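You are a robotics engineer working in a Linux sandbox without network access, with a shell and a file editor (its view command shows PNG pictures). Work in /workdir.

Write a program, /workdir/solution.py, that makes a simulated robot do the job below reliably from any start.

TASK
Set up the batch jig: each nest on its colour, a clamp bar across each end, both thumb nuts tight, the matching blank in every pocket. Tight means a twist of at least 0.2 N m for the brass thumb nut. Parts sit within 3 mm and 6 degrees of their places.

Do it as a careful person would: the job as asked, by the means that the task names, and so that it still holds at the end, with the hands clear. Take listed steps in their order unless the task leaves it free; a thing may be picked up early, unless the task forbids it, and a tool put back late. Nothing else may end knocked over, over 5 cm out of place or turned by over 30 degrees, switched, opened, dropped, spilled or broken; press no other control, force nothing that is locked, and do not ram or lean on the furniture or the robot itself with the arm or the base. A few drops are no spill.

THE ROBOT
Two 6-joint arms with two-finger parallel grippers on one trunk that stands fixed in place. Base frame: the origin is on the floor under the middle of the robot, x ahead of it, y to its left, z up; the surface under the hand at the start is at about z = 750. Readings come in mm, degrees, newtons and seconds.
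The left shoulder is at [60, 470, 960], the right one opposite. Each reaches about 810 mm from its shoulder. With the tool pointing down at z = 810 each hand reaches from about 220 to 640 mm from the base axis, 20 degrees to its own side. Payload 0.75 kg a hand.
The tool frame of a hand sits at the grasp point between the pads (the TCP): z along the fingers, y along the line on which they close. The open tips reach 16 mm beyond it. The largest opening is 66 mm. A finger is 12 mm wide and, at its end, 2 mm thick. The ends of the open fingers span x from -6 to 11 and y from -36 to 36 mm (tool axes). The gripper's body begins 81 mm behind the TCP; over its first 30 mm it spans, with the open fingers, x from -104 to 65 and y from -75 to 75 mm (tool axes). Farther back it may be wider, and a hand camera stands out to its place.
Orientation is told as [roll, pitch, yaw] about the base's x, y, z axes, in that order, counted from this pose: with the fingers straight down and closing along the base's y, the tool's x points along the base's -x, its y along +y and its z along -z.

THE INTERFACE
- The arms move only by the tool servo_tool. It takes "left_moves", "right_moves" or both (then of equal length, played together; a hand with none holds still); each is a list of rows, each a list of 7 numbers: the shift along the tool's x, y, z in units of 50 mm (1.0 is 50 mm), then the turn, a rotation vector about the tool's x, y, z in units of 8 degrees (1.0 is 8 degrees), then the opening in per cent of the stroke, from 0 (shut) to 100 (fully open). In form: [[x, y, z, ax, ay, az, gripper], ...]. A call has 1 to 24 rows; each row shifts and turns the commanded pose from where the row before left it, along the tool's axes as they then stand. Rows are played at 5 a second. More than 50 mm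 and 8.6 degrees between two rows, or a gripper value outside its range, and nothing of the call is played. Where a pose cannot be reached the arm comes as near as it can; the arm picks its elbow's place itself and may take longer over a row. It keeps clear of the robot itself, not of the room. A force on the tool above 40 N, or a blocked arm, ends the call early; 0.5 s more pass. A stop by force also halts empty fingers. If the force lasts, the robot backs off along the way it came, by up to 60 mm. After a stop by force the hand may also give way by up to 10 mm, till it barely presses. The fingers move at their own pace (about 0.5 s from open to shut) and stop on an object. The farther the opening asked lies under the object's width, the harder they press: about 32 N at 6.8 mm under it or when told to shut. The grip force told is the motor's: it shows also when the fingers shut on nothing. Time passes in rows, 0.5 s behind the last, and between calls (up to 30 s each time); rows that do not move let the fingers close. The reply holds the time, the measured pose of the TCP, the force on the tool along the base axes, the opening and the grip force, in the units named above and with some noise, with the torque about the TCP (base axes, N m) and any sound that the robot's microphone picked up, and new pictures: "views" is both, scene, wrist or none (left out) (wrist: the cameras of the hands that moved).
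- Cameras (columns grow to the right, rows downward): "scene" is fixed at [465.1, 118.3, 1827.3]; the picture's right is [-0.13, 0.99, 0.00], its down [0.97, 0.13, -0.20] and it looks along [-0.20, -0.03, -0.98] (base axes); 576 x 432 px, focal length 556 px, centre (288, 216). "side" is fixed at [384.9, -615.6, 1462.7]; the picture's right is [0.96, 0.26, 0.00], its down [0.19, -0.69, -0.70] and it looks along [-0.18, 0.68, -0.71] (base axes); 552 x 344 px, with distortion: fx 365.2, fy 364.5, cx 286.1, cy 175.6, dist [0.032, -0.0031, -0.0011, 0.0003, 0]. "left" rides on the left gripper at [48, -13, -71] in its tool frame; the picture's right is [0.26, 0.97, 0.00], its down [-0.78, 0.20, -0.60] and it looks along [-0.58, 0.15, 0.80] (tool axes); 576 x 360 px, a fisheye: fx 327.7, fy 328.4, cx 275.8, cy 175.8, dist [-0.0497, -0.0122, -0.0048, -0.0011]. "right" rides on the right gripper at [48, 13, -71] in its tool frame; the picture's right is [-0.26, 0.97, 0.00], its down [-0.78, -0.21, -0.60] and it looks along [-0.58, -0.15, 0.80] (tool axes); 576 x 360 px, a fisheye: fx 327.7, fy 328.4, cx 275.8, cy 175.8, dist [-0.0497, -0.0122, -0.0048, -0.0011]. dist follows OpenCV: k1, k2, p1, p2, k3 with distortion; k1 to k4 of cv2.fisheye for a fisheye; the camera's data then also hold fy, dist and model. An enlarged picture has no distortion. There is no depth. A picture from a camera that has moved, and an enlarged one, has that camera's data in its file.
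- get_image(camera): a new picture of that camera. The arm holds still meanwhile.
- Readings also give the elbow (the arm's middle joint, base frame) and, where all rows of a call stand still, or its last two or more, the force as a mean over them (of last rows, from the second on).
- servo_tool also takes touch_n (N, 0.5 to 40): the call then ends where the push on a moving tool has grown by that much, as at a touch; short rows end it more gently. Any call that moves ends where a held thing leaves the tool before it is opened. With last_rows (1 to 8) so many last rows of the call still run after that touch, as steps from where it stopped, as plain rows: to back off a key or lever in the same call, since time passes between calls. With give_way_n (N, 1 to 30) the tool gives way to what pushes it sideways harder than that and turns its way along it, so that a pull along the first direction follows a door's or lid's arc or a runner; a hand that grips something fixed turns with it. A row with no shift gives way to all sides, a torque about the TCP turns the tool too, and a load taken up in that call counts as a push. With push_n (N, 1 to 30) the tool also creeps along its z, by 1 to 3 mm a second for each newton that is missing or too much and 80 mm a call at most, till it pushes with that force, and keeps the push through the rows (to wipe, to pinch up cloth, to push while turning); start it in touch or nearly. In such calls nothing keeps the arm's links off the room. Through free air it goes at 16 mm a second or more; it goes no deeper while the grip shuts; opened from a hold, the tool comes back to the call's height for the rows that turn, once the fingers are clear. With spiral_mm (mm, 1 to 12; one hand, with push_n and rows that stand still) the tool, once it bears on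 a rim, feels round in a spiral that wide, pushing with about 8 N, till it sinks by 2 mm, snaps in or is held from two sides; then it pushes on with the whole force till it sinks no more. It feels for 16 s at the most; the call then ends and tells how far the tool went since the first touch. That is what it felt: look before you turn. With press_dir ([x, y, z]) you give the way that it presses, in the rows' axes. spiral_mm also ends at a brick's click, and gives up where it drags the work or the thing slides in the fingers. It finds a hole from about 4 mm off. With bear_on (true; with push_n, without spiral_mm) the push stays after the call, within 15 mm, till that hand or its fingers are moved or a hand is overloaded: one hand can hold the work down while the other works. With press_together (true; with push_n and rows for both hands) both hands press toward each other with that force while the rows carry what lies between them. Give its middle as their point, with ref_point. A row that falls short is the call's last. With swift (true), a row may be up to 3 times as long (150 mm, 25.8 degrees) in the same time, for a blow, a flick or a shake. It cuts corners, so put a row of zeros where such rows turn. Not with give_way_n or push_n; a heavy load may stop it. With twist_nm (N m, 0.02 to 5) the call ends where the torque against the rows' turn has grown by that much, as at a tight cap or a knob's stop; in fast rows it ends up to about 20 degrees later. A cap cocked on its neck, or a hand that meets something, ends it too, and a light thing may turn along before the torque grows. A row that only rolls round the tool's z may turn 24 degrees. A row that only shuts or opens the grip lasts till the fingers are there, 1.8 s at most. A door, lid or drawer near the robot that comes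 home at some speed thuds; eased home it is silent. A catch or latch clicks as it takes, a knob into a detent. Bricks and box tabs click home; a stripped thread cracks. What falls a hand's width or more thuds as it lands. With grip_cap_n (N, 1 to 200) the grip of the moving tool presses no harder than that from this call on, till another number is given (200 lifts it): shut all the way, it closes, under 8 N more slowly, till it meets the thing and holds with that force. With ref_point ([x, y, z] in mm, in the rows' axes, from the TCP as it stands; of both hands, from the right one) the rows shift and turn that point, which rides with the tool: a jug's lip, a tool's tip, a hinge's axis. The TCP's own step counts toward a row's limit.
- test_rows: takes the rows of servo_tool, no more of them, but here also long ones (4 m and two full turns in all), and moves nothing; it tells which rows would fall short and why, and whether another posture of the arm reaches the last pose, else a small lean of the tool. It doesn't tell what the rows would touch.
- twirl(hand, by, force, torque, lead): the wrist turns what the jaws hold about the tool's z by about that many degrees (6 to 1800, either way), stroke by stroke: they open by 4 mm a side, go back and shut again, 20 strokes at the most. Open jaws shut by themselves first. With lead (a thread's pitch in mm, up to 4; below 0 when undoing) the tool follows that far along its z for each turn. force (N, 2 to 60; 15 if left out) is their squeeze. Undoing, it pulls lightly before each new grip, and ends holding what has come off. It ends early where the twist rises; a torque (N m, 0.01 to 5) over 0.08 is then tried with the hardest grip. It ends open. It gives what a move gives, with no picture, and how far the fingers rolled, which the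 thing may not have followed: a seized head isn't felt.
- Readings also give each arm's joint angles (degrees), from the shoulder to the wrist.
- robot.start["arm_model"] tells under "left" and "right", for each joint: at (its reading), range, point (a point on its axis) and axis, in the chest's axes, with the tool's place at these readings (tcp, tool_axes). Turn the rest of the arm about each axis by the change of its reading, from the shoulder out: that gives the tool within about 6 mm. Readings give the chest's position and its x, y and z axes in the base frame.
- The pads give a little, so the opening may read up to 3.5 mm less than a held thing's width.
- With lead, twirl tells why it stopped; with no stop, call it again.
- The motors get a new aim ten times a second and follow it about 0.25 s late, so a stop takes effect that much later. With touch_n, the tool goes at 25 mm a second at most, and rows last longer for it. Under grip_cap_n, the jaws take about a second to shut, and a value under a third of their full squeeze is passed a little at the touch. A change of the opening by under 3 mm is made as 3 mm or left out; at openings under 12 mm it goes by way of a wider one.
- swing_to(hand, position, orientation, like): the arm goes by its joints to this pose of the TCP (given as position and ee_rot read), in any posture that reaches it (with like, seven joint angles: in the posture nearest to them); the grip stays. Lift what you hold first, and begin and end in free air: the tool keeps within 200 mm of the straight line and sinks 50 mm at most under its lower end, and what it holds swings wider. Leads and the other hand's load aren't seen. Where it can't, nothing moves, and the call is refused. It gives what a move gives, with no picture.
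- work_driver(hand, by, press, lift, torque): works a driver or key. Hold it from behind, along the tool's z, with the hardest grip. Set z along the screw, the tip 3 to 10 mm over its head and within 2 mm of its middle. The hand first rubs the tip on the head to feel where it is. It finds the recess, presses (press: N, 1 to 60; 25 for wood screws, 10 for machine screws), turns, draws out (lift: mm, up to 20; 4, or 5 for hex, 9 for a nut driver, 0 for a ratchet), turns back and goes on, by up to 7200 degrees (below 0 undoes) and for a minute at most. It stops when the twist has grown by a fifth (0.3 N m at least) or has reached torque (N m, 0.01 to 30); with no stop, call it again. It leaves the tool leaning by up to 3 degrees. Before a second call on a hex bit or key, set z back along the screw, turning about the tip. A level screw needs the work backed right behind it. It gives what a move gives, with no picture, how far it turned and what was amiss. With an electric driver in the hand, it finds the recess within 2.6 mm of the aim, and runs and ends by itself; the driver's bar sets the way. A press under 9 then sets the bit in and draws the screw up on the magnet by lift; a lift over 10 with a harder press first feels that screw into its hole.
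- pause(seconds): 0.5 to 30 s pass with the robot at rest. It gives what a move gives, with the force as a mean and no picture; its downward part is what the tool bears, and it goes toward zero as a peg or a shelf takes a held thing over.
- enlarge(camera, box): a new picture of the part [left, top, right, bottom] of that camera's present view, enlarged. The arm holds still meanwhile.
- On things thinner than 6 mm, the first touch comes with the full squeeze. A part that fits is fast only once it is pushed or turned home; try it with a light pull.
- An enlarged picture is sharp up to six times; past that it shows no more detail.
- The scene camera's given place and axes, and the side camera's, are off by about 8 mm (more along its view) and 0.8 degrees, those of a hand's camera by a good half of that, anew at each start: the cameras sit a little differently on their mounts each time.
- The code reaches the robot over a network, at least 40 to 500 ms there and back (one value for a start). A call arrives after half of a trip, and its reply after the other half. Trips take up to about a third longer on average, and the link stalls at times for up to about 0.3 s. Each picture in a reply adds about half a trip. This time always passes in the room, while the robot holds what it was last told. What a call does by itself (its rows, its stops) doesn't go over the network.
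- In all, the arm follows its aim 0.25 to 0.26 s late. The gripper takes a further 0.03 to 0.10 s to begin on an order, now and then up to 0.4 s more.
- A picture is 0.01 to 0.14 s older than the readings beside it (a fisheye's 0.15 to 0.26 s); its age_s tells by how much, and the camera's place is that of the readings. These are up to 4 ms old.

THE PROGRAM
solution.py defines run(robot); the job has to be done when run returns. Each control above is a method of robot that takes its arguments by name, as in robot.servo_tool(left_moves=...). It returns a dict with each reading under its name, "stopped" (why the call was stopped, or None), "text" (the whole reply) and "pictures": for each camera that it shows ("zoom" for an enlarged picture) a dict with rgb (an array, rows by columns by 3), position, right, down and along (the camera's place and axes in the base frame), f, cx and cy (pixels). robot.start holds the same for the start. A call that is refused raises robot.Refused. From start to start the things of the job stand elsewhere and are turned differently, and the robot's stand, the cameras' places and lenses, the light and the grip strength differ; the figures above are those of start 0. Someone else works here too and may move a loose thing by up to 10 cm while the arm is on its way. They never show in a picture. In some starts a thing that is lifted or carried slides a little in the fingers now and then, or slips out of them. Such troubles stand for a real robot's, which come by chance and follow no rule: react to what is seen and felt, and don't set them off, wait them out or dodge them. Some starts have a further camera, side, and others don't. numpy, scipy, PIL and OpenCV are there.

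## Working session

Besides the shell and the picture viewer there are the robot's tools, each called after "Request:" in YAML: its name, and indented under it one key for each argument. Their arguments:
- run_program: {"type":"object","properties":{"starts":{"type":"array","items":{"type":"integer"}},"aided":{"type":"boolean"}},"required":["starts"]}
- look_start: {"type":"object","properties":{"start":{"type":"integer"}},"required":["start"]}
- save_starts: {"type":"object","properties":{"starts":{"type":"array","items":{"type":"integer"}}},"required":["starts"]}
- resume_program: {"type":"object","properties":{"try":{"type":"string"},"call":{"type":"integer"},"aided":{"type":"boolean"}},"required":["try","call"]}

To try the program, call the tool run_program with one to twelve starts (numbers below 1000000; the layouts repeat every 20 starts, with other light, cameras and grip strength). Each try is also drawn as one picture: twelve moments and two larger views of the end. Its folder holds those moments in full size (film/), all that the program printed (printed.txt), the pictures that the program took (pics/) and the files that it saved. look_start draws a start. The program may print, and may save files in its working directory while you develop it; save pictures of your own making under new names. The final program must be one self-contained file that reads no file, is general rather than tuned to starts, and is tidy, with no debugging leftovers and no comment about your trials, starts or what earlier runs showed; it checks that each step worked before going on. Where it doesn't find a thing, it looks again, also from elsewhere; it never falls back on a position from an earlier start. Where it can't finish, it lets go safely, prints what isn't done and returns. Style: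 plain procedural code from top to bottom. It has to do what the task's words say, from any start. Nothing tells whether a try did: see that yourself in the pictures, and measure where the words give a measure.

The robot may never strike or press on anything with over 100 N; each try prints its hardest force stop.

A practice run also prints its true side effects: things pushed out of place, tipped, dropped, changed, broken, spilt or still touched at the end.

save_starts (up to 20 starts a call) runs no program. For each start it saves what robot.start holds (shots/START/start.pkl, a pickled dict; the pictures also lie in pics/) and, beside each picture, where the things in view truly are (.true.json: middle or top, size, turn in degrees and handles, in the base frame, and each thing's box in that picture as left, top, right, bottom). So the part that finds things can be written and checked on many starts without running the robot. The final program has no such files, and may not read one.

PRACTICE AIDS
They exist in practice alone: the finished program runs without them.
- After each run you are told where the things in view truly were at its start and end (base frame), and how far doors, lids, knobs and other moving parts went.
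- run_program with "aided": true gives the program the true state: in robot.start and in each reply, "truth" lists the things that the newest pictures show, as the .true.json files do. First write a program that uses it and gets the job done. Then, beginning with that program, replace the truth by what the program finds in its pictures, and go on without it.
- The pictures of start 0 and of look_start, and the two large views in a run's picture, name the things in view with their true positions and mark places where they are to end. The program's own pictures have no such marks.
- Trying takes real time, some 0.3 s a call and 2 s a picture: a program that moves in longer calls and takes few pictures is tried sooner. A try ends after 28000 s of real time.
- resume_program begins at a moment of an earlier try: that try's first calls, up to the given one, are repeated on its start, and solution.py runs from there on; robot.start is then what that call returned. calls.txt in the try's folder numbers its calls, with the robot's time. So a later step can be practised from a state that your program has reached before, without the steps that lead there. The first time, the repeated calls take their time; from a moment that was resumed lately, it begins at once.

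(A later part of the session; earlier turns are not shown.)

```bash
cd /workdir && cat src/c_vision.py
```

```text
# ---------------------------------------------------------------- pictures

def make_view(picture, pose=None):
    """A picture with its lens and its camera's pose."""
    if pose is None:
        pose = frame(np.array([picture['right'], picture['down'], picture['along']]).T,
                     picture['position'])
    rgb = cv2.GaussianBlur(np.asarray(picture['rgb'], np.float32), (0, 0), 0.6)
    return Record(rgb=rgb, pose=pose, centre=np.array([picture['cx'], picture['cy']]) - 0.5,
                  focal=np.array([picture['f'], picture.get('fy', picture['f'])]),
                  fisheye=picture['dist'] if picture.get('model') == 'fisheye' else None)


def project(view, points):
    local = apply(inv(view.pose), points)
    if view.fisheye is None:
        scale = 1 / np.maximum(local[..., 2], 1e-3)
    else:
        radius = np.hypot(local[..., 0], local[..., 1]) + 1e-9
        angle = np.minimum(np.arctan2(radius, local[..., 2]), 1.2)
        scale = angle * np.polyval([*view.fisheye[3::-1], 1], angle ** 2) / radius
    return local[..., :2] * scale[..., None] * view.focal + view.centre


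def in_picture(view, pixels, border=2):
    return ((pixels > border) & (pixels < np.array(view.rgb.shape[1::-1]) - 1 - border)).all(-1)


def sample(view, pixels):
    return cv2.remap(view.rgb, pixels.astype(np.float32), None, cv2.INTER_LINEAR,
                     borderMode=cv2.BORDER_REPLICATE)


def hidden(view, points, screens):
    """Which points have one of the (pose, solid) screens between them and the camera."""
    covered = np.zeros(len(points), bool)
    for pose, body in screens:
        local, eye = apply(inv(pose), points), apply(inv(pose), view.pose[:3, 3])
        start = local @ body.planes[:, :3].T + body.planes[:, 3]
        end = body.planes[:, :3] @ eye + body.planes[:, 3]
        crossing = start / (start - end + 1e-9)
        enter = np.where(start > end, crossing, 0).max(1)
        leave = np.where(start < end, crossing, 1).min(1)
        covered |= np.maximum(enter, 0) < np.minimum(leave, 1)
    return covered


def visible_edges(view, model, screens):
    """Points, directions and weights of the edges of the model that the camera can see."""
    found = []
    for k, (pose, body) in enumerate(model):
        sight = apply(inv(pose), view.pose[:3, 3]) - body.edges[:, :3]
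        face1, face2 = body.edges[:, 6:9], body.edges[:, 9:12]
        front1, front2 = (sight * face1).sum(1) > 0, (sight * face2).sum(1) > 0
        crease = front1 & front2 & ((face1 * face2).sum(1) < 0.8)
        rows = np.c_[apply(pose, body.edges[:, :3]), body.edges[:, 3:6] @ pose[:3, :3].T,
                     np.where(crease, 0.5, 1)][crease | (front1 != front2)]
        rows = rows[in_picture(view, project(view, rows[:, :3]), 4)]
        found.append(rows[~hidden(view, rows[:, :3], model[:k] + model[k + 1:] + screens)])
    return np.hsplit(np.vstack(found), [3, 6])


def edge_peaks(view, pixels, along, across, reach):
    """Places and strengths of the colour steps on a line across each edge point."""
    steps = np.arange(-reach - 1, reach + 1.01, 0.5)
    lines = pixels[:, None] + steps[:, None] * across[:, None]
    colours = sum(sample(view, lines + k * along[:, None]) for k in (-1.2, 0, 1.2)) / 3
    slope = norm(colours[:, 2:] - colours[:, :-2], axis=2)
    before, here, after = slope[:, :-2], slope[:, 1:-1], slope[:, 2:]
    places = steps[2:-2] + 0.25 * (before - after) / np.minimum(before - 2 * here + after, -1e-6)
    peak = (here > before) & (here >= after)
    return np.where(peak, places, 0), peak * here ** 2 / (here ** 2 + 50)


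def fit(view, model, pose, play, screens=(), blur=4.0):
    """Move the model, a list of (pose, solid) that rides with pose, onto the picture's edges.

    play: how far each of the six coordinates may be off, in the axes of pose; blur: how many
    pixels the edges may be off at first. Gives the new pose, the share of the edges that was
    found, and the spread that is left."""
    prior, now, spread = np.diag(1 / np.square(play)), pose, np.diag(np.square(play))
    for width in np.geomspace(blur, 0.7, 2 + int(np.log2(blur) * 1.5)):
        moved = now @ inv(pose)
        points, ways, trust = visible_edges(view, [(moved @ p, b) for p, b in model], list(screens))
        if len(points) < 12:
            return Record(pose=pose, share=0.0, count=0, spread=spread)
        pixels = project(view, points)
        along = project(view, points + 0.05 * ways) - pixels
        along /= norm(along, axis=1)[:, None] + 1e-12
        across = along[:, ::-1] * [1, -1]
        places, strength = edge_peaks(view, pixels, along, across, np.ceil(2.5 * width))
        local = apply(inv(now), points)
        slopes = np.stack([((project(view, apply(now @ from_six(0.01 * e), local)) - pixels)
                            * across).sum(1) / 0.01 for e in np.eye(6)], 1)
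        step, gone = np.zeros(6), to_six(inv(pose) @ now)
        for _ in range(4):
            near = strength * np.exp(-0.5 * ((places - (slopes @ step)[:, None]) / width) ** 2)
            total = near.sum(1) + 1e-9
            weight = trust[:, 0] * total / (total + 0.15)
            weight *= min(1, 40 / weight.sum()) / (0.5 * width) ** 2
            spread = inv(slopes.T @ (slopes * weight[:, None]) + prior)
            step = spread @ (slopes.T @ (weight * (near * places).sum(1) / total) - prior @ gone)
        now = now @ from_six(step)
    match = (strength * np.exp(-0.5 * (places - (slopes @ step)[:, None]) ** 2)).max(1)
    return Record(pose=now, share=np.average(match, weights=trust[:, 0]), count=len(match),
                  spread=spread)


def sweep(view, name, z, low, high, headings, grain, count):
    """The likeliest flat poses of a thing whose foot is at height z and whose middle lies
    between low and high, by the edge directions in a plan view at the height of its top."""
    edges = KINDS[name].solids[0].edges
    edges = edges[np.maximum(edges[:, 8], edges[:, 11]) > 0.99]
    rim = int(norm(edges[:, :2], axis=1).max() / grain) + 3
    xs, ys = (np.arange(a - rim * grain, b + rim * grain, grain) for a, b in zip(low, high))
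    plane = np.dstack([*np.meshgrid(xs, ys), np.full((len(ys), len(xs)), z + KINDS[name].height)])
    pixels = project(view, plane)
    plan = cv2.GaussianBlur(sample(view, pixels), (0, 0), 0.7)
    gx, gy = (cv2.Sobel(plan, -1, *order, scale=1 / 8) for order in ((1, 0), (0, 1)))
    scale = in_picture(view, pixels) / ((gx * gx + gy * gy).sum(2) + 40)
    fields = [(f.sum(2) * scale).astype(np.float32) for f in (gy * gy - gx * gx, -2 * gx * gy)]
    scores = []
    for angle in headings:
        spots = np.round(apply(turn('z', angle), edges[:, :3])[:, 1::-1] / grain).astype(int) + rim
        doubled = 2 * (np.arctan2(edges[:, 4], edges[:, 3]) + np.radians(angle))
        score = 0
        for field, values in zip(fields, (np.cos(doubled), np.sin(doubled))):
            pattern = np.zeros((2 * rim + 1, 2 * rim + 1), np.float32)
            np.add.at(pattern, tuple(spots.T), values / len(edges))
            score = score + cv2.matchTemplate(field, pattern, cv2.TM_CCORR)
        scores.append(score)
    best = np.max(scores, 0)
    peaks = np.argwhere(best == cv2.dilate(best, np.ones((9, 9), np.uint8)))
    peaks = peaks[np.argsort(-best[tuple(peaks.T)])[:count]]
    return [shift(xs[j + rim], ys[i + rim], z) @ turn('z', headings[np.argmax([s[i, j] for s in scores])])
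            for i, j in peaks]


# Each colour is one or more boxes of (hue, saturation, value), from low to high.
COLOURS = {
    'red': [((-20, 0.22, 0.2), (9, 1, 1))],
    'green': [((115, 0.22, 0.15), (178, 1, 1))],
    'blue': [((200, 0.38, 0.2), (245, 1, 1))],
    'black': [((120, 0, 0), (290, 0.55, 0.5)), ((-60, 0, 0), (300, 0.2, 0.5))],
    'brass': [((37, 0.2, 0.25), (80, 1, 1))],
    'copper': [((14, 0.2, 0.25), (40, 1, 1))],
    'steel': [((130, 0, 0.3), (250, 0.4, 1)), ((-60, 0, 0.3), (300, 0.15, 1))],
}


def colour_match(view, name, pose, screens=()):
    """The share of a thing's top that has the right colour; glare counts as nearly right."""
    votes = [0.5]
    for colour, spots in KINDS[name].paint:
        points = apply(pose, spots)
        rgb = sample(view, project(view, points)[None]) / 255
        hsv = cv2.cvtColor(rgb, cv2.COLOR_RGB2HSV)[0]
        hsv[:, 0] = (hsv[:, 0] + 60) % 360 - 60
        right = np.any([((hsv >= a) & (hsv <= b)).all(1) for a, b in COLOURS[colour]], 0)
        glare = (rgb[0, :, :2] > 0.94).all(1)
        seen = in_picture(view, project(view, points)) & ~hidden(view, points, screens)
        votes += list(np.maximum(right, 0.8 * glare)[seen])
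    return np.mean(votes)


def judge(view, name, pose, play, screens=(), blur=3.0):
    """Fit one thing and score it by its edges and its colour."""
    result = fit(view, bodies(name, pose), pose, play, screens, blur)
    result.name = name
    result.score = result.share * (0.4 + 0.6 * colour_match(view, name, result.pose, screens))
    return result


def encloses(name, pose, point, margin=0.0):
    """Whether the point lies over the thing's outline, widened by margin."""
    half = KINDS[name].solids[0].corners[:, :2].max(0) + margin
    return bool((abs(apply(inv(pose), point)[:2]) < half).all())


def sightings(view, name, low, high, count, z=TABLE, screens=(), taken=()):
    """Places between low and high where the picture may show such a thing, best first."""
    long = KINDS[name].symmetry >= 180
    headings = np.arange(0, min(KINDS[name].symmetry, 180) or 1, 2.5 if long else 10)
    poses = sweep(view, name, z, low, high, headings, 2 if long else 1, 4 * count)
    poses = [p for p in poses if not any(encloses(t.name, t.pose, p[:3, 3]) for t in taken)][:count]
    if name == 'jig':
        poses += [p @ turn('z', 180) for p in poses]
    found = [judge(view, name, p, (5, 5, 0.5, 0.2, 0.2, 5), screens) for p in poses]
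    return sorted(found, key=lambda f: -f.score)


def choose(found, wanted, least):
    """The best sightings that do not overlap, as many of each name as are wanted."""
    chosen = []
    for f in sorted(found, key=lambda f: -f.score):
        room = wanted.count(f.name) > [c.name for c in chosen].count(f.name)
        if room and f.score > least and not any(
                encloses(a.name, a.pose, b.pose[:3, 3], 8) for c in chosen for a, b in ((c, f), (f, c))):
            chosen.append(f)
    return chosen
```

```bash
cd /workdir && cat src/d_arms.py src/e_calibrate.py
```

```text
# ---------------------------------------------------------------- arms

UPPER_ARM, CRANK = np.hypot(300, 59.55), np.degrees(np.arctan2(59.55, 300))
FOREARM, HAND = 300.0, 199.6
LOWEST = np.array([-160, -95, 22, -165, -100, -168])
HIGHEST = np.array([160, 66, 168, 165, 120, 168])
DOWN = np.diag([-1.0, 1, -1, 1])
# A joint stops short of its aim by about BAND; SLACK takes it well back through that play.
BAND = np.array([0.35, 1.0, 0.55, 0.3, 0.3, 0.3])
SLACK = np.array([1.3, 2.6, 1.7, 1.4, 1.4, 1.4])


def shoulder(side):
    return np.array([60.0, -470 * side, 960])


def forward(side, q):
    return (shift(*shoulder(side)) @ turn('z', side * q[0]) @ turn('y', q[1] + CRANK)
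            @ shift(z=UPPER_ARM) @ turn('y', q[2] - CRANK - 90) @ shift(x=FOREARM)
            @ turn('x', side * q[3]) @ turn('y', q[4]) @ turn('x', side * q[5])
            @ shift(x=HAND) @ turn('y', 90))


def inverse(side, pose):
    """The two postures, one for each bend of the wrist, that give this pose of the tool."""
    x, y, z = pose[:3, 3] - HAND * pose[:3, 2] - shoulder(side)
    cosine = (x * x + y * y + z * z - UPPER_ARM ** 2 - FOREARM ** 2) / (2 * UPPER_ARM * FOREARM)
    if abs(cosine) > 1:
        return []
    bend = np.arccos(cosine)
    lift = np.arctan2(np.hypot(x, y), z) - np.arctan2(FOREARM * np.sin(bend), UPPER_ARM + FOREARM * cosine)
    swivel, lift, bend = np.degrees([np.arctan2(y, x), lift, bend])
    w = (turn('z', swivel) @ turn('y', lift + bend - 90)).T @ pose @ turn('y', -90)
    return [np.r_[side * swivel, lift - CRANK, bend + CRANK, np.degrees([
        side * np.arctan2(s * w[1, 0], -s * w[2, 0]), s * np.arccos(np.clip(w[0, 0], -1, 1)),
        side * np.arctan2(s * w[0, 1], s * w[0, 2])])] for s in (1, -1)]


def make_arm(robot, name, side):
    mount = shift(48, 12.8 * side, -70.8) @ turn('z', 90 + 14.83 * side) @ turn('x', -36.62)
    arm = Record(robot=robot, name=name, side=side, drawn_mount=mount, mount=mount,
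                 offsets=np.zeros(6), base=np.zeros(3), calibrated=False, held=None, hold=None,
                 sag=np.array([0, -1.4, 0, 0, 0, 0.0]), opening=100.0)
    note(arm, robot.start)
    arm.aim = arm.joints
    return arm


def note(arm, reply):
    """Take over the arm's readings; the pose is read more finely than the joints."""
    axes = Rotation.from_euler('xyz', reply[arm.name + '_ee_rot'], degrees=True).as_matrix()
    rough = np.delete(reply[arm.name + '_joint angles'], 2)
    fine = inverse(arm.side, frame(axes, reply[arm.name + '_position']) @ DOWN)
    arm.joints = next((q for q in fine if abs(q - rough).max() < 3), rough)
    arm.gap = reply[arm.name + '_finger_gap']
    arm.moment = np.array(reply[arm.name + '_moment'])


def tool_pose(arm, q=None):
    """Where the tool truly is at these readings of the joints, or at the present ones."""
    return shift(*arm.base) @ forward(arm.side, (arm.joints if q is None else q) + arm.offsets)


def postures(arm, pose):
    found = [q - arm.offsets for q in inverse(arm.side, shift(*-arm.base) @ pose)]
    return [q for q in found if (q > LOWEST).all() and (q < HIGHEST).all()]


def posture(arm, pose, like=None):
    """The joint readings for this pose that are nearest to the given or the present ones."""
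    like = arm.joints if like is None else like
    found = [q for q in postures(arm, pose) if abs(q - like).max() < 100]
    if not found:
        raise Trouble('the %s arm cannot get there' % arm.name)
    return min(found, key=lambda q: abs(q - like).max())


def command(arm, control, **arguments):
    try:
        reply = control(**arguments)
    except arm.robot.Refused as reason:
        raise Trouble('a move was refused: %s' % reason)
    note(arm, reply)
    return reply


def swing(arm, aim):
    pose = forward(arm.side, aim)
    angles = Rotation.from_matrix((pose @ DOWN)[:3, :3]).as_euler('xyz', degrees=True)
    reply = command(arm, arm.robot.swing_to, hand=arm.name, position=pose[:3, 3].tolist(),
                    orientation=angles.tolist(), like=np.insert(aim, 2, 0).tolist())
    arm.aim = aim
    if reply['stopped']:
        raise Trouble('the %s arm was stopped: %s' % (arm.name, reply['stopped']))


def stand(arm, views='none', **more):
    """Play a row that stands still."""
    rows = {arm.name + '_moves': [[0.0] * 6 + [arm.opening]]}
    return command(arm, arm.robot.servo_tool, views=views, **rows, **more)


def set_gap(arm, gap):
    arm.opening = float(min(1.5 * gap + 0.7, 100)) if gap else 0.0
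    stand(arm)


def approach(arm, pose, tolerance=1.0, tries=3, lift=16.0):
    """Come down to the pose with every joint moving the way it does in a descent, and lead
    each by what it stopped short, so that friction leaves the tool where it should be."""
    want = posture(arm, pose)
    above = posture(arm, shift(z=lift) @ pose, want)
    way = np.where(want - above < -0.01 * lift, -1, 1)
    for attempt in range(tries):
        arm.lead = arm.sag + way * BAND
        swing(arm, above + arm.lead - way * SLACK)
        swing(arm, want + arm.lead)
        miss = to_six(inv(pose) @ tool_pose(arm))
        arm.sag = arm.sag + np.clip(want - arm.joints, -2, 2) * (0.5 if norm(miss[:3]) < 1 else 0.9)
        if norm(miss[:3]) < tolerance and norm(miss[3:]) < tolerance:
            break


def lower(arm, pose):
    """Go on down after an approach; gives how far above the pose the tool stays."""
    swing(arm, posture(arm, pose) + arm.lead)
    return tool_pose(arm)[2, 3] - pose[2, 3]


def rise(arm, height):
    """Go straight up: the aims are first taken across the joints' play."""
    here, target = arm.joints, raised(arm, arm.joints, height)
    way = np.where(abs(target - here) > 0.01 * height, np.sign(target - here), 0)
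    swing(arm, here + 0.15 * (target - here) + arm.sag + way * BAND)
    swing(arm, target + arm.sag + way * BAND)


def raised(arm, q, height):
    """The posture that much higher, drawn in a little where the arm is too short for it."""
    pose = shift(z=height) @ tool_pose(arm, q)
    inward = (shoulder(arm.side) - pose[:3, 3]) * [1, 1, 0]
    for share in (0, 0.01, 0.02, 0.04, 0.08, 0.15):
        for other in postures(arm, shift(*share * inward) @ pose):
            if abs(other - q).max() < 70:
                return other
    return q - [0, height / 8, 0, 0, 0, 0]


def hand_view(arm):
    picture = stand(arm, 'wrist')['pictures'][arm.name]
    return make_view(picture, tool_pose(arm) @ arm.mount)


# ---------------------------------------------------------------- keeping clear

MAP_CORNER, MAP_CELLS, MAP_CELL = np.array([0.0, -900]), (450, 900), 2.0
PLATFORM_EDGE, PLATFORM_TOP = 160.0, 915.0


def far_edge(world):
    """Behind the jig stand things that are not the job's."""
    return outline_points(bodies('jig', world.jig.pose)[:1])[:, 0].max()


def height_map(world, margin, without=()):
    """How high the things on the table reach, each widened by margin."""
    heights = np.full(MAP_CELLS, TABLE, np.float32)
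    for behind, height in ((22, 45), (220, 300)):
        heights[int((far_edge(world) + behind - MAP_CORNER[0]) / MAP_CELL):] = TABLE + height
    tops = [apply(pose, body.corners) for thing in [world.jig] + world.parts
            if not any(thing is other for other in without)
            for pose, body in bodies(thing.name, thing.pose)]
    for corners in sorted(tops, key=lambda c: c[:, 2].max()):
        cells = np.round((corners[:, :2] - MAP_CORNER) / MAP_CELL).astype(np.int32)
        cv2.fillConvexPoly(heights, cv2.convexHull(cells[:, ::-1].copy()), float(corners[:, 2].max()))
    size = 2 * int(margin / MAP_CELL) + 1
    return cv2.dilate(heights, cv2.getStructuringElement(cv2.MORPH_ELLIPSE, (size, size)))


def headroom(arm, heights, points):
    """How far the points could sink before they touch; below zero where they do."""
    cells = np.round((points[:, :2] - MAP_CORNER) / MAP_CELL).astype(int)
    ground = heights[tuple(np.clip(cells, 0, np.array(MAP_CELLS) - 1).T)]
    ground = np.where(points[:, 0] < PLATFORM_EDGE + arm.base[0], PLATFORM_TOP, ground)
    return (points[:, 2] - ground).min()


def travel(world, arm, target):
    """Swing to a posture, by way of points high enough to clear everything."""
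    heights = height_map(world, 14, [arm.held])
    points = hand_points(arm.gap)
    if arm.held:
        points = np.vstack([points, outline_points(bodies(arm.held.name, arm.hold))])

    def room(a, b):
        steps = np.linspace(a, b, 3 + int(abs(a - b).max() / 4))
        return min(headroom(arm, heights, apply(tool_pose(arm, q), points)) for q in steps)

    for up, over in sorted(itertools.product((0, 25, 50, 90, 140, 200), repeat=2), key=sum):
        first, last = raised(arm, arm.joints, up), raised(arm, target, over)
        if room(first, last) > (16 if arm.calibrated else 45):
            break
    if up:
        rise(arm, up)
    for q in [last, target] if over else [target]:
        swing(arm, q + arm.sag)


def park(world, arm):
    """Out of the fixed camera's view and the other arm's way."""
    pose = shift(160, -580 * arm.side, 1060) @ turn('z', -45 * arm.side) @ DOWN
    target = inverse(arm.side, pose)[0]
    if abs(target - arm.joints).max() > 6:
        if world.jig:
            travel(world, arm, target)
        else:
            swing(arm, target)


def take_turn(world, arm):
    for other in world.arms:
        if other is not arm:
            park(world, other)


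# ---------------------------------------------------------------- calibration

def viewpoint(arm, spot, yaw, lean, height):
    """The pose of the tool from which its camera, that high over the spot, sees it just
    beyond the finger tips."""
    pose = turn('z', yaw) @ turn('y', -lean) @ DOWN
    camera = pose @ arm.drawn_mount
    sight = camera[:3, :3] @ [0, -0.25, 1]
    return shift(*(spot + sight * height / sight[2] - camera[:3, 3])) @ pose


def viewing_postures(world, arm, spot, count, heights=(190, 250)):
    """Postures that show the spot, as unlike each other as they can be."""
    ground, points, found = height_map(world, 40), hand_points(66), []
    for yaw, lean, height in itertools.product(range(0, 360, 20), range(-30, 36, 13), heights):
        pose = viewpoint(arm, spot, yaw, lean, height)
        if headroom(arm, ground, apply(pose, points)) > 55:
            found += [(abs(lean) + height / 10, q) for q in postures(arm, pose)
                      if q[4] > 15 and abs(q[3]) < 70 and q[2] > 28]
    found = [q for _, q in sorted(found, key=lambda entry: entry[0])]
    chosen = found[:1]
    while len(chosen) < min(count, len(found)):
        chosen.append(max(found, key=lambda q: min(norm((q - c) * [3, 1, 1, 1, 1, 0.5]) for c in chosen)))
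    return sorted(chosen, key=lambda q: q[5])


def fit_mount(arm, views):
    """Where the camera sits, from the open fingers: they alone stay sharp in the mean picture."""
    view = Record(**dict(vars(views[0]), rgb=np.mean([v.rgb for v in views], 0), pose=arm.drawn_mount))
    starts = [shift(*p) for p in itertools.product((-6, 0, 6), (-6, 0, 6), (-6, 6))]
    best = max((fit(view, fingers(p, 66)[::2], p, (6, 6, 6, 0.3, 0.3, 0.3), fingers(p, 66)[1::2], 8)
                for p in starts), key=lambda f: f.share)
    if best.share < 0.45:
        raise Trouble('the %s camera does not show its fingers' % arm.name)
    best = fit(view, fingers(best.pose, 66)[::2], best.pose, (2, 2, 2, 0.2, 0.2, 0.2),
               fingers(best.pose, 66)[1::2], 2)
    arm.mount = inv(best.pose) @ arm.drawn_mount


def adjust_arm(arm, jig, sights):
    """Find the joints' offsets and the base's place that explain (joints, jig as seen, spread)."""
    floor = np.diag([0.5, 0.5, 0.5, 0.15, 0.15, 0.15]) ** 2
    scales = [np.linalg.cholesky(inv(spread + floor)).T for _, _, spread in sights]

    def misses(x):
        arm.offsets, arm.base = x[:6], x[6:]
        found = [scale @ to_six(inv(jig) @ tool_pose(arm, q) @ arm.mount @ seen)
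                 for (q, seen, _), scale in zip(sights, scales)]
        return np.concatenate(found + [x / [1.2, 1.2, 1.5, 3, 3, 3, 15, 15, 4]])

    best = least_squares(misses, np.r_[arm.offsets, arm.base], loss='soft_l1', f_scale=1.5)
    return norm(misses(best.x)[:-9].reshape(-1, 6), axis=1)


def find_jig(world, arm, view, reach):
    """The jig, with all that is on it, in a hand picture; reach: how far it may be off."""
    screens, pose = fingers(view.pose @ inv(arm.mount), arm.gap), world.jig.pose
    if arm.held:
        screens += bodies(arm.held.name, view.pose @ inv(arm.mount) @ arm.hold)
    model = [b for t in [world.jig] + world.parts if t is world.jig or t.seat for b in bodies(t.name, t.pose)]
    starts, play, blur = [pose], (3, 3, 2, 0.6, 0.6, 1.5), 6
    if reach > 5:
        starts = sweep(view, 'jig', TABLE, pose[:2, 3] - reach, pose[:2, 3] + reach,
                       heading(pose) + np.arange(-12, 13, 2), 3, 4)
        play, blur = (15, 15, 12, 4, 4, 4), 12
    found = [fit(view, [(s @ inv(pose) @ p, b) for p, b in model], s, play, screens, blur) for s in starts]
    return max(found, key=lambda f: f.share * colour_match(view, 'jig', f.pose, screens))


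def calibrate(world, arm):
    """Look at the jig from several postures and learn how the readings differ from the truth."""
    take_turn(world, arm)
    set_gap(arm, 70)
    shots = []
    for q in viewing_postures(world, arm, world.jig.pose[:3, 3], 8):
        travel(world, arm, q)
        shots.append((arm.joints, hand_view(arm)))
    learn_arm(world, arm, shots)


def learn_arm(world, arm, shots):
    arm.offsets, arm.base = np.zeros(6), np.zeros(3)
    fit_mount(arm, [view for _, view in shots])
    for reach in (50, 12, 0):
        sights = []
        for q, view in shots:
            view.pose = tool_pose(arm, q) @ arm.mount
            seen = find_jig(world, arm, view, reach)
            if seen.share > 0.55 and seen.count > 150:
                sights.append((q, inv(view.pose) @ seen.pose, seen.spread))
        misses = adjust_arm(arm, world.jig.pose, sights) if sights else np.zeros(0)
    if (misses < 6).sum() < max(3, len(shots) / 2):
        raise Trouble('the %s hand camera does not find the jig' % arm.name)
    arm.calibrated = True
```

```bash
cd /workdir && cat src/f_survey.py src/g_plan.py tools/dv.py tools/build.py
```

```text
# ---------------------------------------------------------------- finding the things

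SURE = 0.62     # the score from which a sighting needs no second look


def make_seats():
    """Every place on the jig, in the order of the job; entry: how high its way in begins."""
    seats = [(0 if y else 1, colour + ' nest', shift(0, y, PLATE), STUD - PLATE - 3 * bool(y))
             for colour, y in ROWS.items()]
    for x in (-PIN, PIN):
        seats += [(2, 'bar', shift(x, 0, PLATE + 10) @ turn('z', 90), STUD - PLATE - 10),
                  (3, 'nut', shift(x, 0, PLATE + 20), STUD - PLATE - 20)]
    seats += [(4, BLANK_FOR[colour], shift(x, y, PLATE), 10)
              for colour, y in ROWS.items() for x in POCKETS]
    return [Record(stage=stage, name=name, pose=pose, entry=entry, part=None, done=False)
            for stage, name, pose, entry in sorted(seats, key=lambda seat: seat[0])]


def scene_view(robot):
    """The fixed camera's picture, with the table pieced together from enlargements."""
    whole = robot.get_image(camera='scene')['pictures']['scene']
    size = np.array(whole['rgb'].shape[1::-1])
    table = layer(np.array(list(itertools.product(range(170, 700, 10), range(-650, 651, 10)))), TABLE)
    pixels = project(make_view(whole), table)
    low, high, tile = np.maximum(pixels.min(0), 0), np.minimum(pixels.max(0), size), size / 3
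    rgb = cv2.resize(whole['rgb'], None, fx=3, fy=3, interpolation=cv2.INTER_CUBIC)
    for corner in itertools.product(*(np.linspace(a, b - t, int(np.ceil((b - a) / t)))
                                      for a, b, t in zip(low, high, tile))):
        if ((pixels > corner) & (pixels < corner + tile)).all(1).sum() > 20:
            box = np.r_[corner, corner + tile].tolist()
            zoom = robot.enlarge(camera='scene', box=box)['pictures']['zoom']
            k = 3 * whole['f'] / zoom['f']
            offset = [3 * whole[c] - 0.5 - k * (zoom[c] - 0.5) for c in ('cx', 'cy')]
            cv2.warpAffine(zoom['rgb'], np.c_[k * np.eye(2), offset], rgb.shape[1::-1], rgb,
                           borderMode=cv2.BORDER_TRANSPARENT)
    return make_view(dict(whole, rgb=rgb, fy=3 * whole['f'], **{c: 3 * whole[c] for c in ('f', 'cx', 'cy')}))


def assembly(world):
    return [b for t in [world.jig] + [p for p in world.parts if p.seat] for b in bodies(t.name, t.pose)]


def move_jig(world, pose):
    for thing in [p for p in world.parts if p.seat]:
        thing.pose = pose @ inv(world.jig.pose) @ thing.pose
    world.jig.pose = pose


def survey_jig(world, view):
    if not any(part.seat for part in world.parts):
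        best = sightings(view, 'jig', (200, -400), (700, 400), 4)[0]
        if best.score < 0.4:
            raise Trouble('the jig is not in sight')
        world.jig = Record(name='jig', pose=level(best.pose, TABLE))
        return
    old = world.jig.pose
    starts = sweep(view, 'jig', TABLE, old[:2, 3] - 120, old[:2, 3] + 120,
                   heading(old) + np.arange(-45, 46, 2.5), 2, 8)
    best = max((fit(view, [(s @ inv(old) @ p, b) for p, b in assembly(world)], s, (5, 5, 0.5, 0.2, 0.2, 3))
                for s in [level(old, TABLE)] + starts), key=lambda f: f.share)
    move_jig(world, level(best.pose, TABLE))


def loose_sightings(world, view, wanted, low, high, screens=(), count=40):
    long = [name for name in wanted if KINDS[name].symmetry == 180]
    found = [f for name in sorted(set(long))
             for f in sightings(view, name, low, high, 5, screens=screens, taken=[world.jig])]
    taken = [world.jig] + choose(found, long, 0.5)
    return found + [f for name in sorted(set(wanted) - set(long))
                    for f in sightings(view, name, low, high, count, screens=screens, taken=taken)]


def look_closer(world, spot, wanted):
    """What a hand's camera sees round a spot on the table."""
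    for arm in sorted(world.arms, key=lambda arm: norm(shoulder(arm.side) - spot)):
        for q in viewing_postures(world, arm, spot, 1):
            take_turn(world, arm)
            travel(world, arm, q)
            view = hand_view(arm)
            high = np.minimum(spot[:2] + 90, [far_edge(world) + 25, np.inf])
            return loose_sightings(world, view, wanted, spot[:2] - 90, high, fingers(tool_pose(arm), arm.gap), 10)
    return []


def survey(world):
    """Find the jig and the loose parts anew; look at the doubtful ones from close by."""
    for arm in world.arms:
        park(world, arm)
    view = scene_view(world.robot)
    survey_jig(world, view)
    wanted = [seat.name for seat in world.seats if not seat.part]
    seated = [part for part in world.parts if part.seat]
    low, high = np.array([170, -650]), np.array([far_edge(world) + 25, 650])
    found = loose_sightings(world, view, wanted, low, high)

    def keep(least):
        chosen = choose(found, wanted, least)
        world.parts = seated + [Record(name=f.name, pose=level(f.pose, TABLE), seat=None) for f in chosen]
        return chosen

    keep(0.3)
    for arm in world.arms:
        if not arm.calibrated:
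            calibrate(world, arm)
    spots = [np.array([x, y, TABLE]) for y in range(-540, 541, 120) for x in (high[0] - 75, high[0] - 200)]
    looked = []
    while len(choose(found, wanted, SURE)) < len(wanted):
        doubtful = [f.pose[:3, 3] for f in keep(0.3) if f.score <= SURE]
        spot = next((s for s in doubtful + spots if all(norm(s - t) > 35 for t in looked)), None)
        if spot is None:
            break
        looked.append(spot)
        found = [f for f in found if f.score > SURE or norm(f.pose[:3, 3] - spot) > 35]
        found += look_closer(world, spot, wanted)
    keep(0.5)
    if world.bounds is None:
        corners = outline_points([b for t in [world.jig] + world.parts for b in bodies(t.name, t.pose)])
        world.bounds = corners[:, :2].min(0) + 3, corners[:, :2].max(0) - 3


# ---------------------------------------------------------------- choosing arm and grip

HOVER = 42.0
LEANS = (0, 8, -8, 16, -16, 23, -23, 29, -29, 35, 40)
SPARE = 14.0    # how much wider than a part the fingers open


def grip_pose(name, lean, offset):
    """The tool's pose in the frame of a part that it grips, leaning about the closing line."""
    height = KINDS[name].pinch + 5 * abs(np.sin(np.radians(lean))) + 2 * np.cos(np.radians(lean))
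    return shift(offset * (1 if lean >= 0 else -1), 0, height) @ turn('y', -lean) @ DOWN @ shift(-PAD, 0, -14)


def alike(name, pose):
    """The poses in which a part looks and fits the same."""
    return [pose @ turn('z', a) for a in range(0, 360, KINDS[name].symmetry or 15)]


def strain(q):
    """How awkward a posture is: a stretched elbow, a straight or a twisted wrist."""
    return (max(0, 42 - q[2]) / 20) ** 2 + (max(0, 40 - abs(q[4])) / 18) ** 2 + (q[3] / 110) ** 2 \
        + 0.5 * (q[4] < 0)


def stances(world, name, pose, gap, without, lift=0.0):
    """For each arm and grip, the best way to have the hand on a part that lies at this pose."""
    maps = [height_map(world, margin, without) for margin in (2, 6, 12)]
    points, table = hand_points(gap), {}
    for arm, lean, offset in itertools.product(world.arms, LEANS, KINDS[name].offsets):
        grip, options = grip_pose(name, lean, offset), []
        if norm(shoulder(arm.side)[:2] - pose[:2, 3]) > 630 + 3.5 * abs(lean) - offset:
            continue
        for way in alike(name, pose):
            tool = shift(z=lift) @ way @ grip
            for q in postures(arm, tool):
                options.append((strain(q) + world.doubt * world.dice.random(), way, tool, q))
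        for cost, way, tool, q in sorted(options, key=lambda option: option[0]):
            key, hand = (arm.name, lean, offset), apply(tool, points)
            if key in table and table[key].cost < cost:
                break
            high = [h for h in postures(arm, shift(z=HOVER + 18) @ tool) if abs(h - q).max() < 45]
            if high and abs(q[4]) > 14 and headroom(arm, maps[0], hand) > 0:
                cost += sum(p for p, m in zip((1.0, 0.3), maps[1:]) if headroom(arm, m, hand) < 0)
                if key not in table or cost < table[key].cost:
                    table[key] = Record(arm=arm, cost=cost, pose=way, grip=grip, joints=q)
    return table


def release_height(world, seat):
    """A nest next to a seated one is let go above it, and slides down its pins."""
    beside = [s for s in world.seats if s.part and 'nest' in s.name and apart(s.pose, seat.pose) < 50]
    return 10.5 if 'nest' in seat.name and beside else seat.entry - 0.5 if seat.name == 'nut' else 0.0


def seat_stances(world, seat):
    return stances(world, seat.name, world.jig.pose @ seat.pose, KINDS[seat.name].width + 5, [],
                   release_height(world, seat))


def part_stances(world, part, pose=None):
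    return stances(world, part.name, part.pose if pose is None else pose,
                   KINDS[part.name].width + SPARE, [part])


def best_move(start, end, care):
    """The cheapest grip that serves at both ends; care weighs the end."""
    moves = [Record(cost=start[key].cost + care * (end[key].cost + (key[1] / 32) ** 2 + (key[2] / 36) ** 2),
                    start=start[key], end=end[key]) for key in start if key in end]
    return min(moves, key=lambda move: move.cost, default=Record(cost=np.inf))


def free_spots(world, part, count):
    """Bare places among the job's things, those that both arms reach best first."""
    heights, (low, high) = height_map(world, 14, [part]), world.bounds
    points, spots = outline_points(bodies(part.name, shift(z=0.5))), []
    places = sorted(itertools.product(np.arange(low[0], high[0], 12), np.arange(low[1], high[1], 12)),
                    key=lambda p: max(norm(shoulder(side)[:2] - p) for side in (1, -1)))
    for place in places:
        if all(norm(spot[:2, 3] - place) > 35 for spot in spots):
            for angle in range(0, KINDS[part.name].symmetry or 1, 30 if KINDS[part.name].symmetry != 90 else 45):
                pose = shift(*place, TABLE) @ turn('z', angle)
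                body = apply(pose, points)
                if (body[:, :2] > low).all() and (body[:, :2] < high).all() \
                        and headroom(world.arms[0], heights, body) > 0:
                    spots.append(pose)
        if len(spots) >= count:
            break
    return spots


def plan(world, seats):
    """The next move: a part to its seat, or else to a spot from which it can get there."""
    parts = [(part, part_stances(world, part)) for part in world.parts
             if not part.seat and part.name in [seat.name for seat in seats]]
    ends = [(seat, seat_stances(world, seat)) for seat in seats]
    pairs = [(best_move(start, end, 2), part, seat, start, end) for part, start in parts
             for seat, end in ends if seat.name == part.name and start and end]
    if not pairs:
        raise Trouble('no %s is in sight and within reach' % seats[0].name)
    move, part, seat, start, end = min(pairs, key=lambda pair: pair[0].cost)
    best = Record(cost=move.cost, move=move, part=part, seat=seat)
    if best.cost > 3:
        for spot in free_spots(world, part, 16):
            between = part_stances(world, part, spot)
            first = best_move(start, between, 0.5)
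            cost = 2.5 + first.cost + min(best_move(between, e, 2).cost for s, e in ends if s.name == part.name)
            if cost < best.cost:
                best = Record(cost=cost, move=first, part=part, seat=None)
    if best.cost == np.inf:
        raise Trouble('no grip takes the %s to its place' % part.name)
    return best


import sys,glob,pickle,json,time; sys.path.insert(0,'/workdir'); sys.path.insert(0,'/workdir/tools')
exec(open('/workdir/tools/build.py').read())
import jig as J
from jig import *
from PIL import Image
np.set_printoptions(precision=2,suppress=True,linewidth=200)
NAMES={'jig plate':'jig','red nest':'red nest','green nest':'green nest','blue nest':'blue nest','clamp bar':'bar','brass thumb nut':'nut','brass seal':'seal','copper hexagon':'hexagon','aluminium cube':'cube'}
def true_things(L):
    return [(NAMES[t['name']],shift(*t['centre'][:2],t['foot_top_z'][0])@turn('z',t['yaw'])) for t in L if t['name'] in NAMES]
def stitched(o):
    d=o['scene']['pictures']['scene']; big=dict(d); H,W=d['rgb'].shape[:2]
    rgb=cv2.resize(d['rgb'],None,fx=3,fy=3,interpolation=cv2.INTER_CUBIC)
    for t in o['tiles']:
        k=3*d['f']/t['f']
        A=np.array([[k,0,3*d['cx']-.5-k*(t['cx']-.5)],[0,k,3*d['cy']-.5-k*(t['cy']-.5)]])
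        cv2.warpAffine(t['rgb'],A,(3*W,3*H),rgb,borderMode=cv2.BORDER_TRANSPARENT)
    big.update(rgb=rgb,f=3*d['f'],cx=3*d['cx'],cy=3*d['cy']); big.pop('fy',None)
    return make_view(big)
def load_survey(s):
    o=pickle.load(open(glob.glob(f'/workdir/runs/02[01]_start{s}/survey.pkl')[0],'rb'))
    return o,stitched(o),true_things(o['scene']['truth'])
def draw(view,items,scale=2,screens=(),box=None):
    im=cv2.resize(np.clip(view.rgb,0,255).astype(np.uint8),None,fx=scale,fy=scale,interpolation=cv2.INTER_CUBIC)
    for model,col in items:
        P,_,_=visible_edges(view,model,list(screens))
        for u in (project(view,P)+.5)*scale-.5: cv2.circle(im,(int(u[0]*16),int(u[1]*16)),12,col,-1,cv2.LINE_AA,4)
    if box is not None: im=im[int(box[1]*scale):int(box[3]*scale),int(box[0]*scale):int(box[2]*scale)]
    return im
def sheet(ims,cols,out='/workdir/view/a.png'):
    h=max(i.shape[0] for i in ims); w=max(i.shape[1] for i in ims); M=np.zeros((h*((len(ims)+cols-1)//cols),w*cols,3),np.uint8)
    for k,i in enumerate(ims): M[h*(k//cols):h*(k//cols)+i.shape[0],w*(k%cols):w*(k%cols)+i.shape[1]]=i
    Image.fromarray(M).save(out)
def label(im,t):
    im=np.ascontiguousarray(im); cv2.putText(im,t,(3,12),0,.42,(0,0,0),3); cv2.putText(im,t,(3,12),0,.42,(255,255,0),1); return im
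import glob
src=''.join(open(f).read() for f in sorted(glob.glob('/workdir/src/[a-z]_*.py'))).rstrip()+'\n'
open('/workdir/jig.py','w').write(src)
```

View /workdir/start0/pics/000_scene.png

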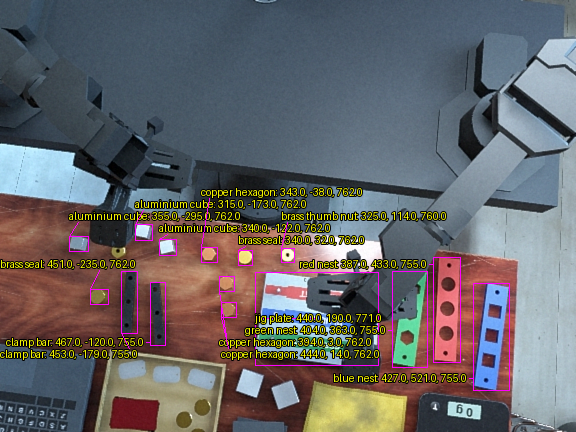

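```bash
cd /workdir && cat tools/an19.py && cat solution.py && ls dev dev/* runs | head -80 && cat shots/0/pics/*scene.true.json 2>/dev/null | head -c 2500; ls shots/0 shots/0/*
```

```text
from dv import *
for s in range(100,120) if len(sys.argv)<2 else map(int,sys.argv[1:]):
    o,v,T=load_survey(s); robot=Record(start=o['start'])
    arms=[make_arm(robot,'left',-1),make_arm(robot,'right',1)]
    world=Record(arms=arms,jig=Record(name='jig',pose=[p for n,p in T if n=='jig'][0]),parts=[Record(name=n,pose=p,seat=None) for n,p in T if n!='jig'],seats=make_seats(),doubt=0,dice=np.random.default_rng(0),bounds=None)
    C=dict(pickle.load(open('view/cands.pkl','rb')))[s]; j=max(C['jig'],key=lambda f:f.share); off=shift(*(world.jig.pose[:2,3]-j.pose[:2,3]))
    n1=[p for n,p in T if n=='nut'][0]; world.parts.append(Record(name='nut',pose=level(max([off@f.pose for f in C['nut'][:2]],key=lambda p:apart(p,n1)),TABLE),seat=None))
    corners = outline_points([b for t in [world.jig] + world.parts for b in bodies(t.name, t.pose)]); world.bounds = corners[:, :2].min(0) + 3, corners[:, :2].max(0) - 3
    t0=time.time(); out=[]
    try:
      for n in range(40):
        left=[s_ for s_ in world.seats if not s_.part]
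        if not left: break
        b=plan(world,[s_ for s_ in left if s_.stage==left[0].stage]); m=b.move
        lean=np.degrees(np.arcsin(m.start.grip[0,2])); out.append('%s%s%s%d/%d:%.1f'%(b.part.name[:3],'>' if b.seat else '~',m.start.arm.name[0].upper(),round(lean),abs(apply(m.start.grip,np.array([PAD,0,14]))[0])+.5,m.cost))
        b.part.pose=m.end.pose
        if b.seat: b.seat.part=b.part; b.part.seat=b.seat
    except Trouble as e: out.append('TROUBLE %s'%e)
    print(s,'%.0fs'%(time.time()-t0),len(out),' '.join(out),flush=True)
import numpy as np, time, pickle, cv2
from scipy.spatial.transform import Rotation as Rot
R0=np.diag([-1.,1,-1])
def rx(a): c,s=np.cos(np.radians(a)),np.sin(np.radians(a)); return np.array([[1,0,0],[0,c,-s],[0,s,c]])
def ry(a): c,s=np.cos(np.radians(a)),np.sin(np.radians(a)); return np.array([[c,0,s],[0,1,0],[-s,0,c]])
def rz(a): c,s=np.cos(np.radians(a)),np.sin(np.radians(a)); return np.array([[c,-s,0],[s,c,0],[0,0,1]])
def T(R=np.eye(3),p=(0,0,0)):
    M=np.eye(4); M[:3,:3]=R; M[:3,3]=p; return M
inv=np.linalg.inv
SG={'left':-1,'right':1}
L1=np.hypot(300,59.55); A1=np.degrees(np.arctan2(59.55,300)); L2=300.; L3=199.6
CT=ry(90)
def fk(h,q):
    s=SG[h]; Z=rz(s*q[0])
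    p=np.array([60,-470*s,960.])+Z@ry(q[1]+A1)@[0,0,L1]
    F=Z@ry(q[1]+q[2]-90); p=p+F@[L2,0,0]
    W=F@rx(s*q[3])@ry(q[4])@rx(s*q[5])
    return T(W@CT,p+W@[L3,0,0])
def ik(h,M,near=None):
    s=SG[h]; w=M[:3,3]-L3*M[:3,2]-[60,-470*s,960.]
    q0=s*np.degrees(np.arctan2(w[1],w[0])); r=np.hypot(w[0],w[1]); d=np.linalg.norm(w)
    c=(d*d-L1*L1-L2*L2)/(2*L1*L2)
    if abs(c)>1: return None
    e=np.arccos(c); a=np.arctan2(r,w[2])-np.arctan2(L2*np.sin(e),L1+L2*np.cos(e))
    q1=np.degrees(a)-A1; q2=np.degrees(e)+A1
    W=(rz(s*q0)@ry(q1+q2-90)).T@M[:3,:3]@CT.T
    q4=np.degrees(np.arccos(np.clip(W[0,0],-1,1))); q3=s*np.degrees(np.arctan2(W[1,0],-W[2,0])); q5=s*np.degrees(np.arctan2(W[0,1],W[0,2]))
    return np.array([q0,q1,q2,q3,q4,q5])
def pose(r,h):
    return T(Rot.from_euler('xyz',r[h+'_ee_rot'],degrees=True).as_matrix()@R0,r[h+'_position'])
def joints(r,h): return np.array(r[h+'_joint angles'])[[0,1,3,4,5,6]]
def down(p,yaw=0,lean=0): return T(rz(yaw)@ry(-lean)@R0,p)
def row(A,B,g):
    D=inv(A)@B
    return [float(x) for x in (*(D[:3,3]/50),*(Rot.from_matrix(D[:3,:3]).as_rotvec(degrees=True)/8),g)]
def line(A,B,step=40,ang=8,n=None):
    rv=Rot.from_matrix(A[:3,:3].T@B[:3,:3]).as_rotvec()
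    n=n or int(max(1,np.ceil(np.linalg.norm(B[:3,3]-A[:3,3])/step),np.ceil(np.degrees(np.linalg.norm(rv))/ang)))
    return [T(A[:3,:3]@Rot.from_rotvec(rv*k/n).as_matrix(),A[:3,3]+(B[:3,3]-A[:3,3])*k/n) for k in range(1,n+1)]
def campose(d): return T(np.array([d['right'],d['down'],d['along']]).T,d['position'])
class Exp:
    def __init__(s,robot):
        s.robot=robot; s.r=robot.start; s.cmd={h:pose(s.r,h) for h in SG}; s.log=[('start',None,None,robot.start)]; s.g={h:100 for h in SG}
    def play(s,h,Ms,g=None,tag='',**k):
        if g is not None: s.g[h]=g
        rows=[]
        for M in Ms: rows.append(row(s.cmd[h],M,s.g[h])); s.cmd[h]=M
        k.setdefault('views','none')
        while len(rows)>24:
            s.robot.servo_tool(**{h+'_moves':rows[:24]},views='none'); rows=rows[24:]
        s.r=s.robot.servo_tool(**{h+'_moves':rows},**k); s.log.append((tag,h,s.cmd[h],s.r))
        if s.r['stopped']: print('STOP',tag,s.r['stopped'][:s.r['stopped'].find('; the commanded')])
        return s.r
    def go(s,h,M,g=None,step=40,**k): return s.play(h,line(s.cmd[h],M,step),g,**k)
    def pic(s,h,tag='pic'):
        r=s.robot.get_image(camera=h); s.log.append((tag,h,s.cmd.get(h),r)); return r
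    def pause(s,h,t,tag='pause'):
        s.r=s.robot.pause(seconds=t); s.log.append((tag,h,s.cmd[h],s.r)); return s.r
    def save(s): pickle.dump(s.log,open('log.pkl','wb'))
def run(robot):
    out={'start':robot.start}
    for h in SG:
        M=down([160,-580*SG[h],1060],-SG[h]*45)
        q=ik(h,M)
        r=robot.swing_to(hand=h,position=[float(v) for v in M[:3,3]],orientation=[float(v) for v in Rot.from_matrix(M[:3,:3]@R0).as_euler('xyz',degrees=True)],like=[float(v) for v in np.insert(q,2,0)])
    r=robot.get_image(camera='scene'); d=r['pictures']['scene']; out['scene']=r
    C=campose(d)
    G=np.array([[x,y,760.] for x in np.arange(170,700,10) for y in np.arange(-640,641,10)])
    X=(G-C[:3,3])@C[:3,:3]; u=X[:,:2]/X[:,2:]*d['f']+[d['cx'],d['cy']]
    H,W=d['rgb'].shape[:2]
    lo=np.maximum(u.min(0),0); hi=np.minimum(u.max(0),[W,H]); size=np.array([W,H])/3
    n=np.ceil((hi-lo)/size).astype(int); out['tiles']=[]
    for a in np.linspace(lo[0],hi[0]-size[0],n[0]):
        for b in np.linspace(lo[1],hi[1]-size[1],n[1]):
            if ((u>[a,b])&(u<[a,b]+size)).all(1).sum()<20: continue
            z=robot.enlarge(camera='scene',box=[float(v) for v in (a,b,a+size[0],b+size[1])]); out['tiles'].append(z['pictures']['zoom'])
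    print(len(out['tiles']),robot.pause(seconds=.5)['clock'])
    pickle.dump(out,open('survey.pkl','wb'))
dev/cal7.py
dev/e1.py
dev/e10.py
dev/e11.py
dev/e12.py
dev/e13.py
dev/e14.py
dev/e15.py
dev/e16.py
dev/e2.py
dev/e3.py
dev/e4.py
dev/e5.py
dev/e6.py
dev/e7.py
dev/e8.py
dev/e9.py
dev/kin.py
dev/vis0.py

dev:
__pycache__
cal7.py
e1.py
e10.py
e11.py
e12.py
e13.py
e14.py
e15.py
e16.py
e2.py
e3.py
e4.py
e5.py
e6.py
e7.py
e8.py
e9.py
kin.py
vis0.py

dev/__pycache__:
kin.cpython-313.pyc

runs:
002_start0
003_start0
004_start0
005_start11
005_start4
005_start7
006_start20
007_start20
008_start7
009_start7
010_start7
011_start7
012_start7
013_start7
014_start7
015_start7
016_start7
017_start7
018_start7
019_start12
020_start100
020_start101
020_start102
020_start103
020_start104
020_start105
020_start106
020_start107
020_start108
020_start109
021_start110
021_start111
021_start112
021_start113
{"time_s": 0.0, "things": [{"name": "jig plate", "centre": [440.0, 190.0, 771.0], "size": [226.0, 156.0, 42.0], "yaw": -90.0, "tilt": 0, "foot_top_z": [750.0, 792.0], "box": [255, 272, 378, 365]}, {"name": "red nest", "centre": [387.0, 433.0, 755.0], "size": [196.0, 41.0, 10.0], "yaw": 2.0, "tilt": 0, "foot_top_z": [750.0, 760.0], "box": [433, 257, 460, 362]}, {"name": "brass seal", "centre": [340.0, 32.0, 762.0], "size": [27.0, 27.0, 24.0], "yaw": 48.0, "tilt": 0, "foot_top_z": [750.0, 774.0], "box": [238, 250, 252, 265]}, {"name": "brass seal", "centre": [305.0, -242.0, 762.0], "size": [27.0, 27.0, 24.0], "yaw": -84.0, "tilt": 0, "foot_top_z": [750.0, 774.0]}, {"name": "brass seal", "centre": [451.0, -235.0, 762.0], "size": [27.0, 27.0, 24.0], "yaw": 89.0, "tilt": 0, "foot_top_z": [750.0, 774.0], "box": [90, 289, 108, 304]}, {"name": "blue nest", "centre": [427.0, 521.0, 755.0], "size":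 [196.0, 41.0, 10.0], "yaw": -4.0, "tilt": 0, "foot_top_z": [750.0, 760.0], "box": [473, 283, 509, 390]}, {"name": "aluminium cube", "centre": [340.0, -122.0, 762.0], "size": [24.0, 24.0, 24.0], "yaw": -159.0, "tilt": 0, "foot_top_z": [750.0, 774.0], "box": [159, 239, 176, 255]}, {"name": "aluminium cube", "centre": [355.0, -295.0, 762.0], "size": [24.0, 24.0, 24.0], "yaw": -92.0, "tilt": 0, "foot_top_z": [750.0, 774.0], "box": [69, 236, 88, 251]}, {"name": "aluminium cube", "centre": [315.0, -173.0, 762.0], "size": [24.0, 24.0, 24.0], "yaw": 86.0, "tilt": 0, "foot_top_z": [750.0, 774.0], "box": [135, 224, 152, 240]}, {"name": "green nest", "centre": [404.0, 363.0, 755.0], "size": [196.0, 41.0, 10.0], "yaw": -3.0, "tilt": 0, "foot_top_z": [750.0, 760.0], "box": [392, 271, 427, 367]}, {"name": "copper hexagon", "centre": [394.0, 3.0, 762.0], "size": [29.0, 25.0, 24.0], "yaw": -178.0, "tilt": 0, "foot_top_z": [750.0, 774.0], "box": [219, 276, 234, 291]}, {"name": "copper hexagon", "centre": [343.0, -38.0, 762.0], "size": [29.0, 25.0, 24.0], "yaw": -83.0, "tilt": 0, "foot_top_z": [750.0, 774.0], "box": [201, 247, 217, 262]}, {"name": "copper hexagon", "centre": [444.0, 14.0, 762.0], "size": [29.0, 25.0, 24.0], "yaw": 176.0, "tilt": 0, "foot_top_z": [750.0, 774.0], "box": [221, 302, 236, 317]}, {"name": "clamp bar", "centre": [467.0, -120.0, 755.0], "size": [118.0, 18.0, 10.0], "yaw": 15.0, "tilt": 0, "foot_top_z": [750.0, 760.0], "box": [150, 282, 165, 345]}, {"name": "clamp bar", "centre": [453.0, -179.0, 755.0], "size": [118.0, 18.0, 10.0], "yaw": 6.0, "tilt": 0, "foot_top_shots/0/start.pkl

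shots/0:
pics
start.pkl

shots/0/pics:
000_left.json
000_left.png
000_left.true.json
000_right.json
000_right.png
000_right.true.json
000_scene.json
000_scene.png
000_scene.true.json
000_side.json
000_side.png
000_side.true.json
```

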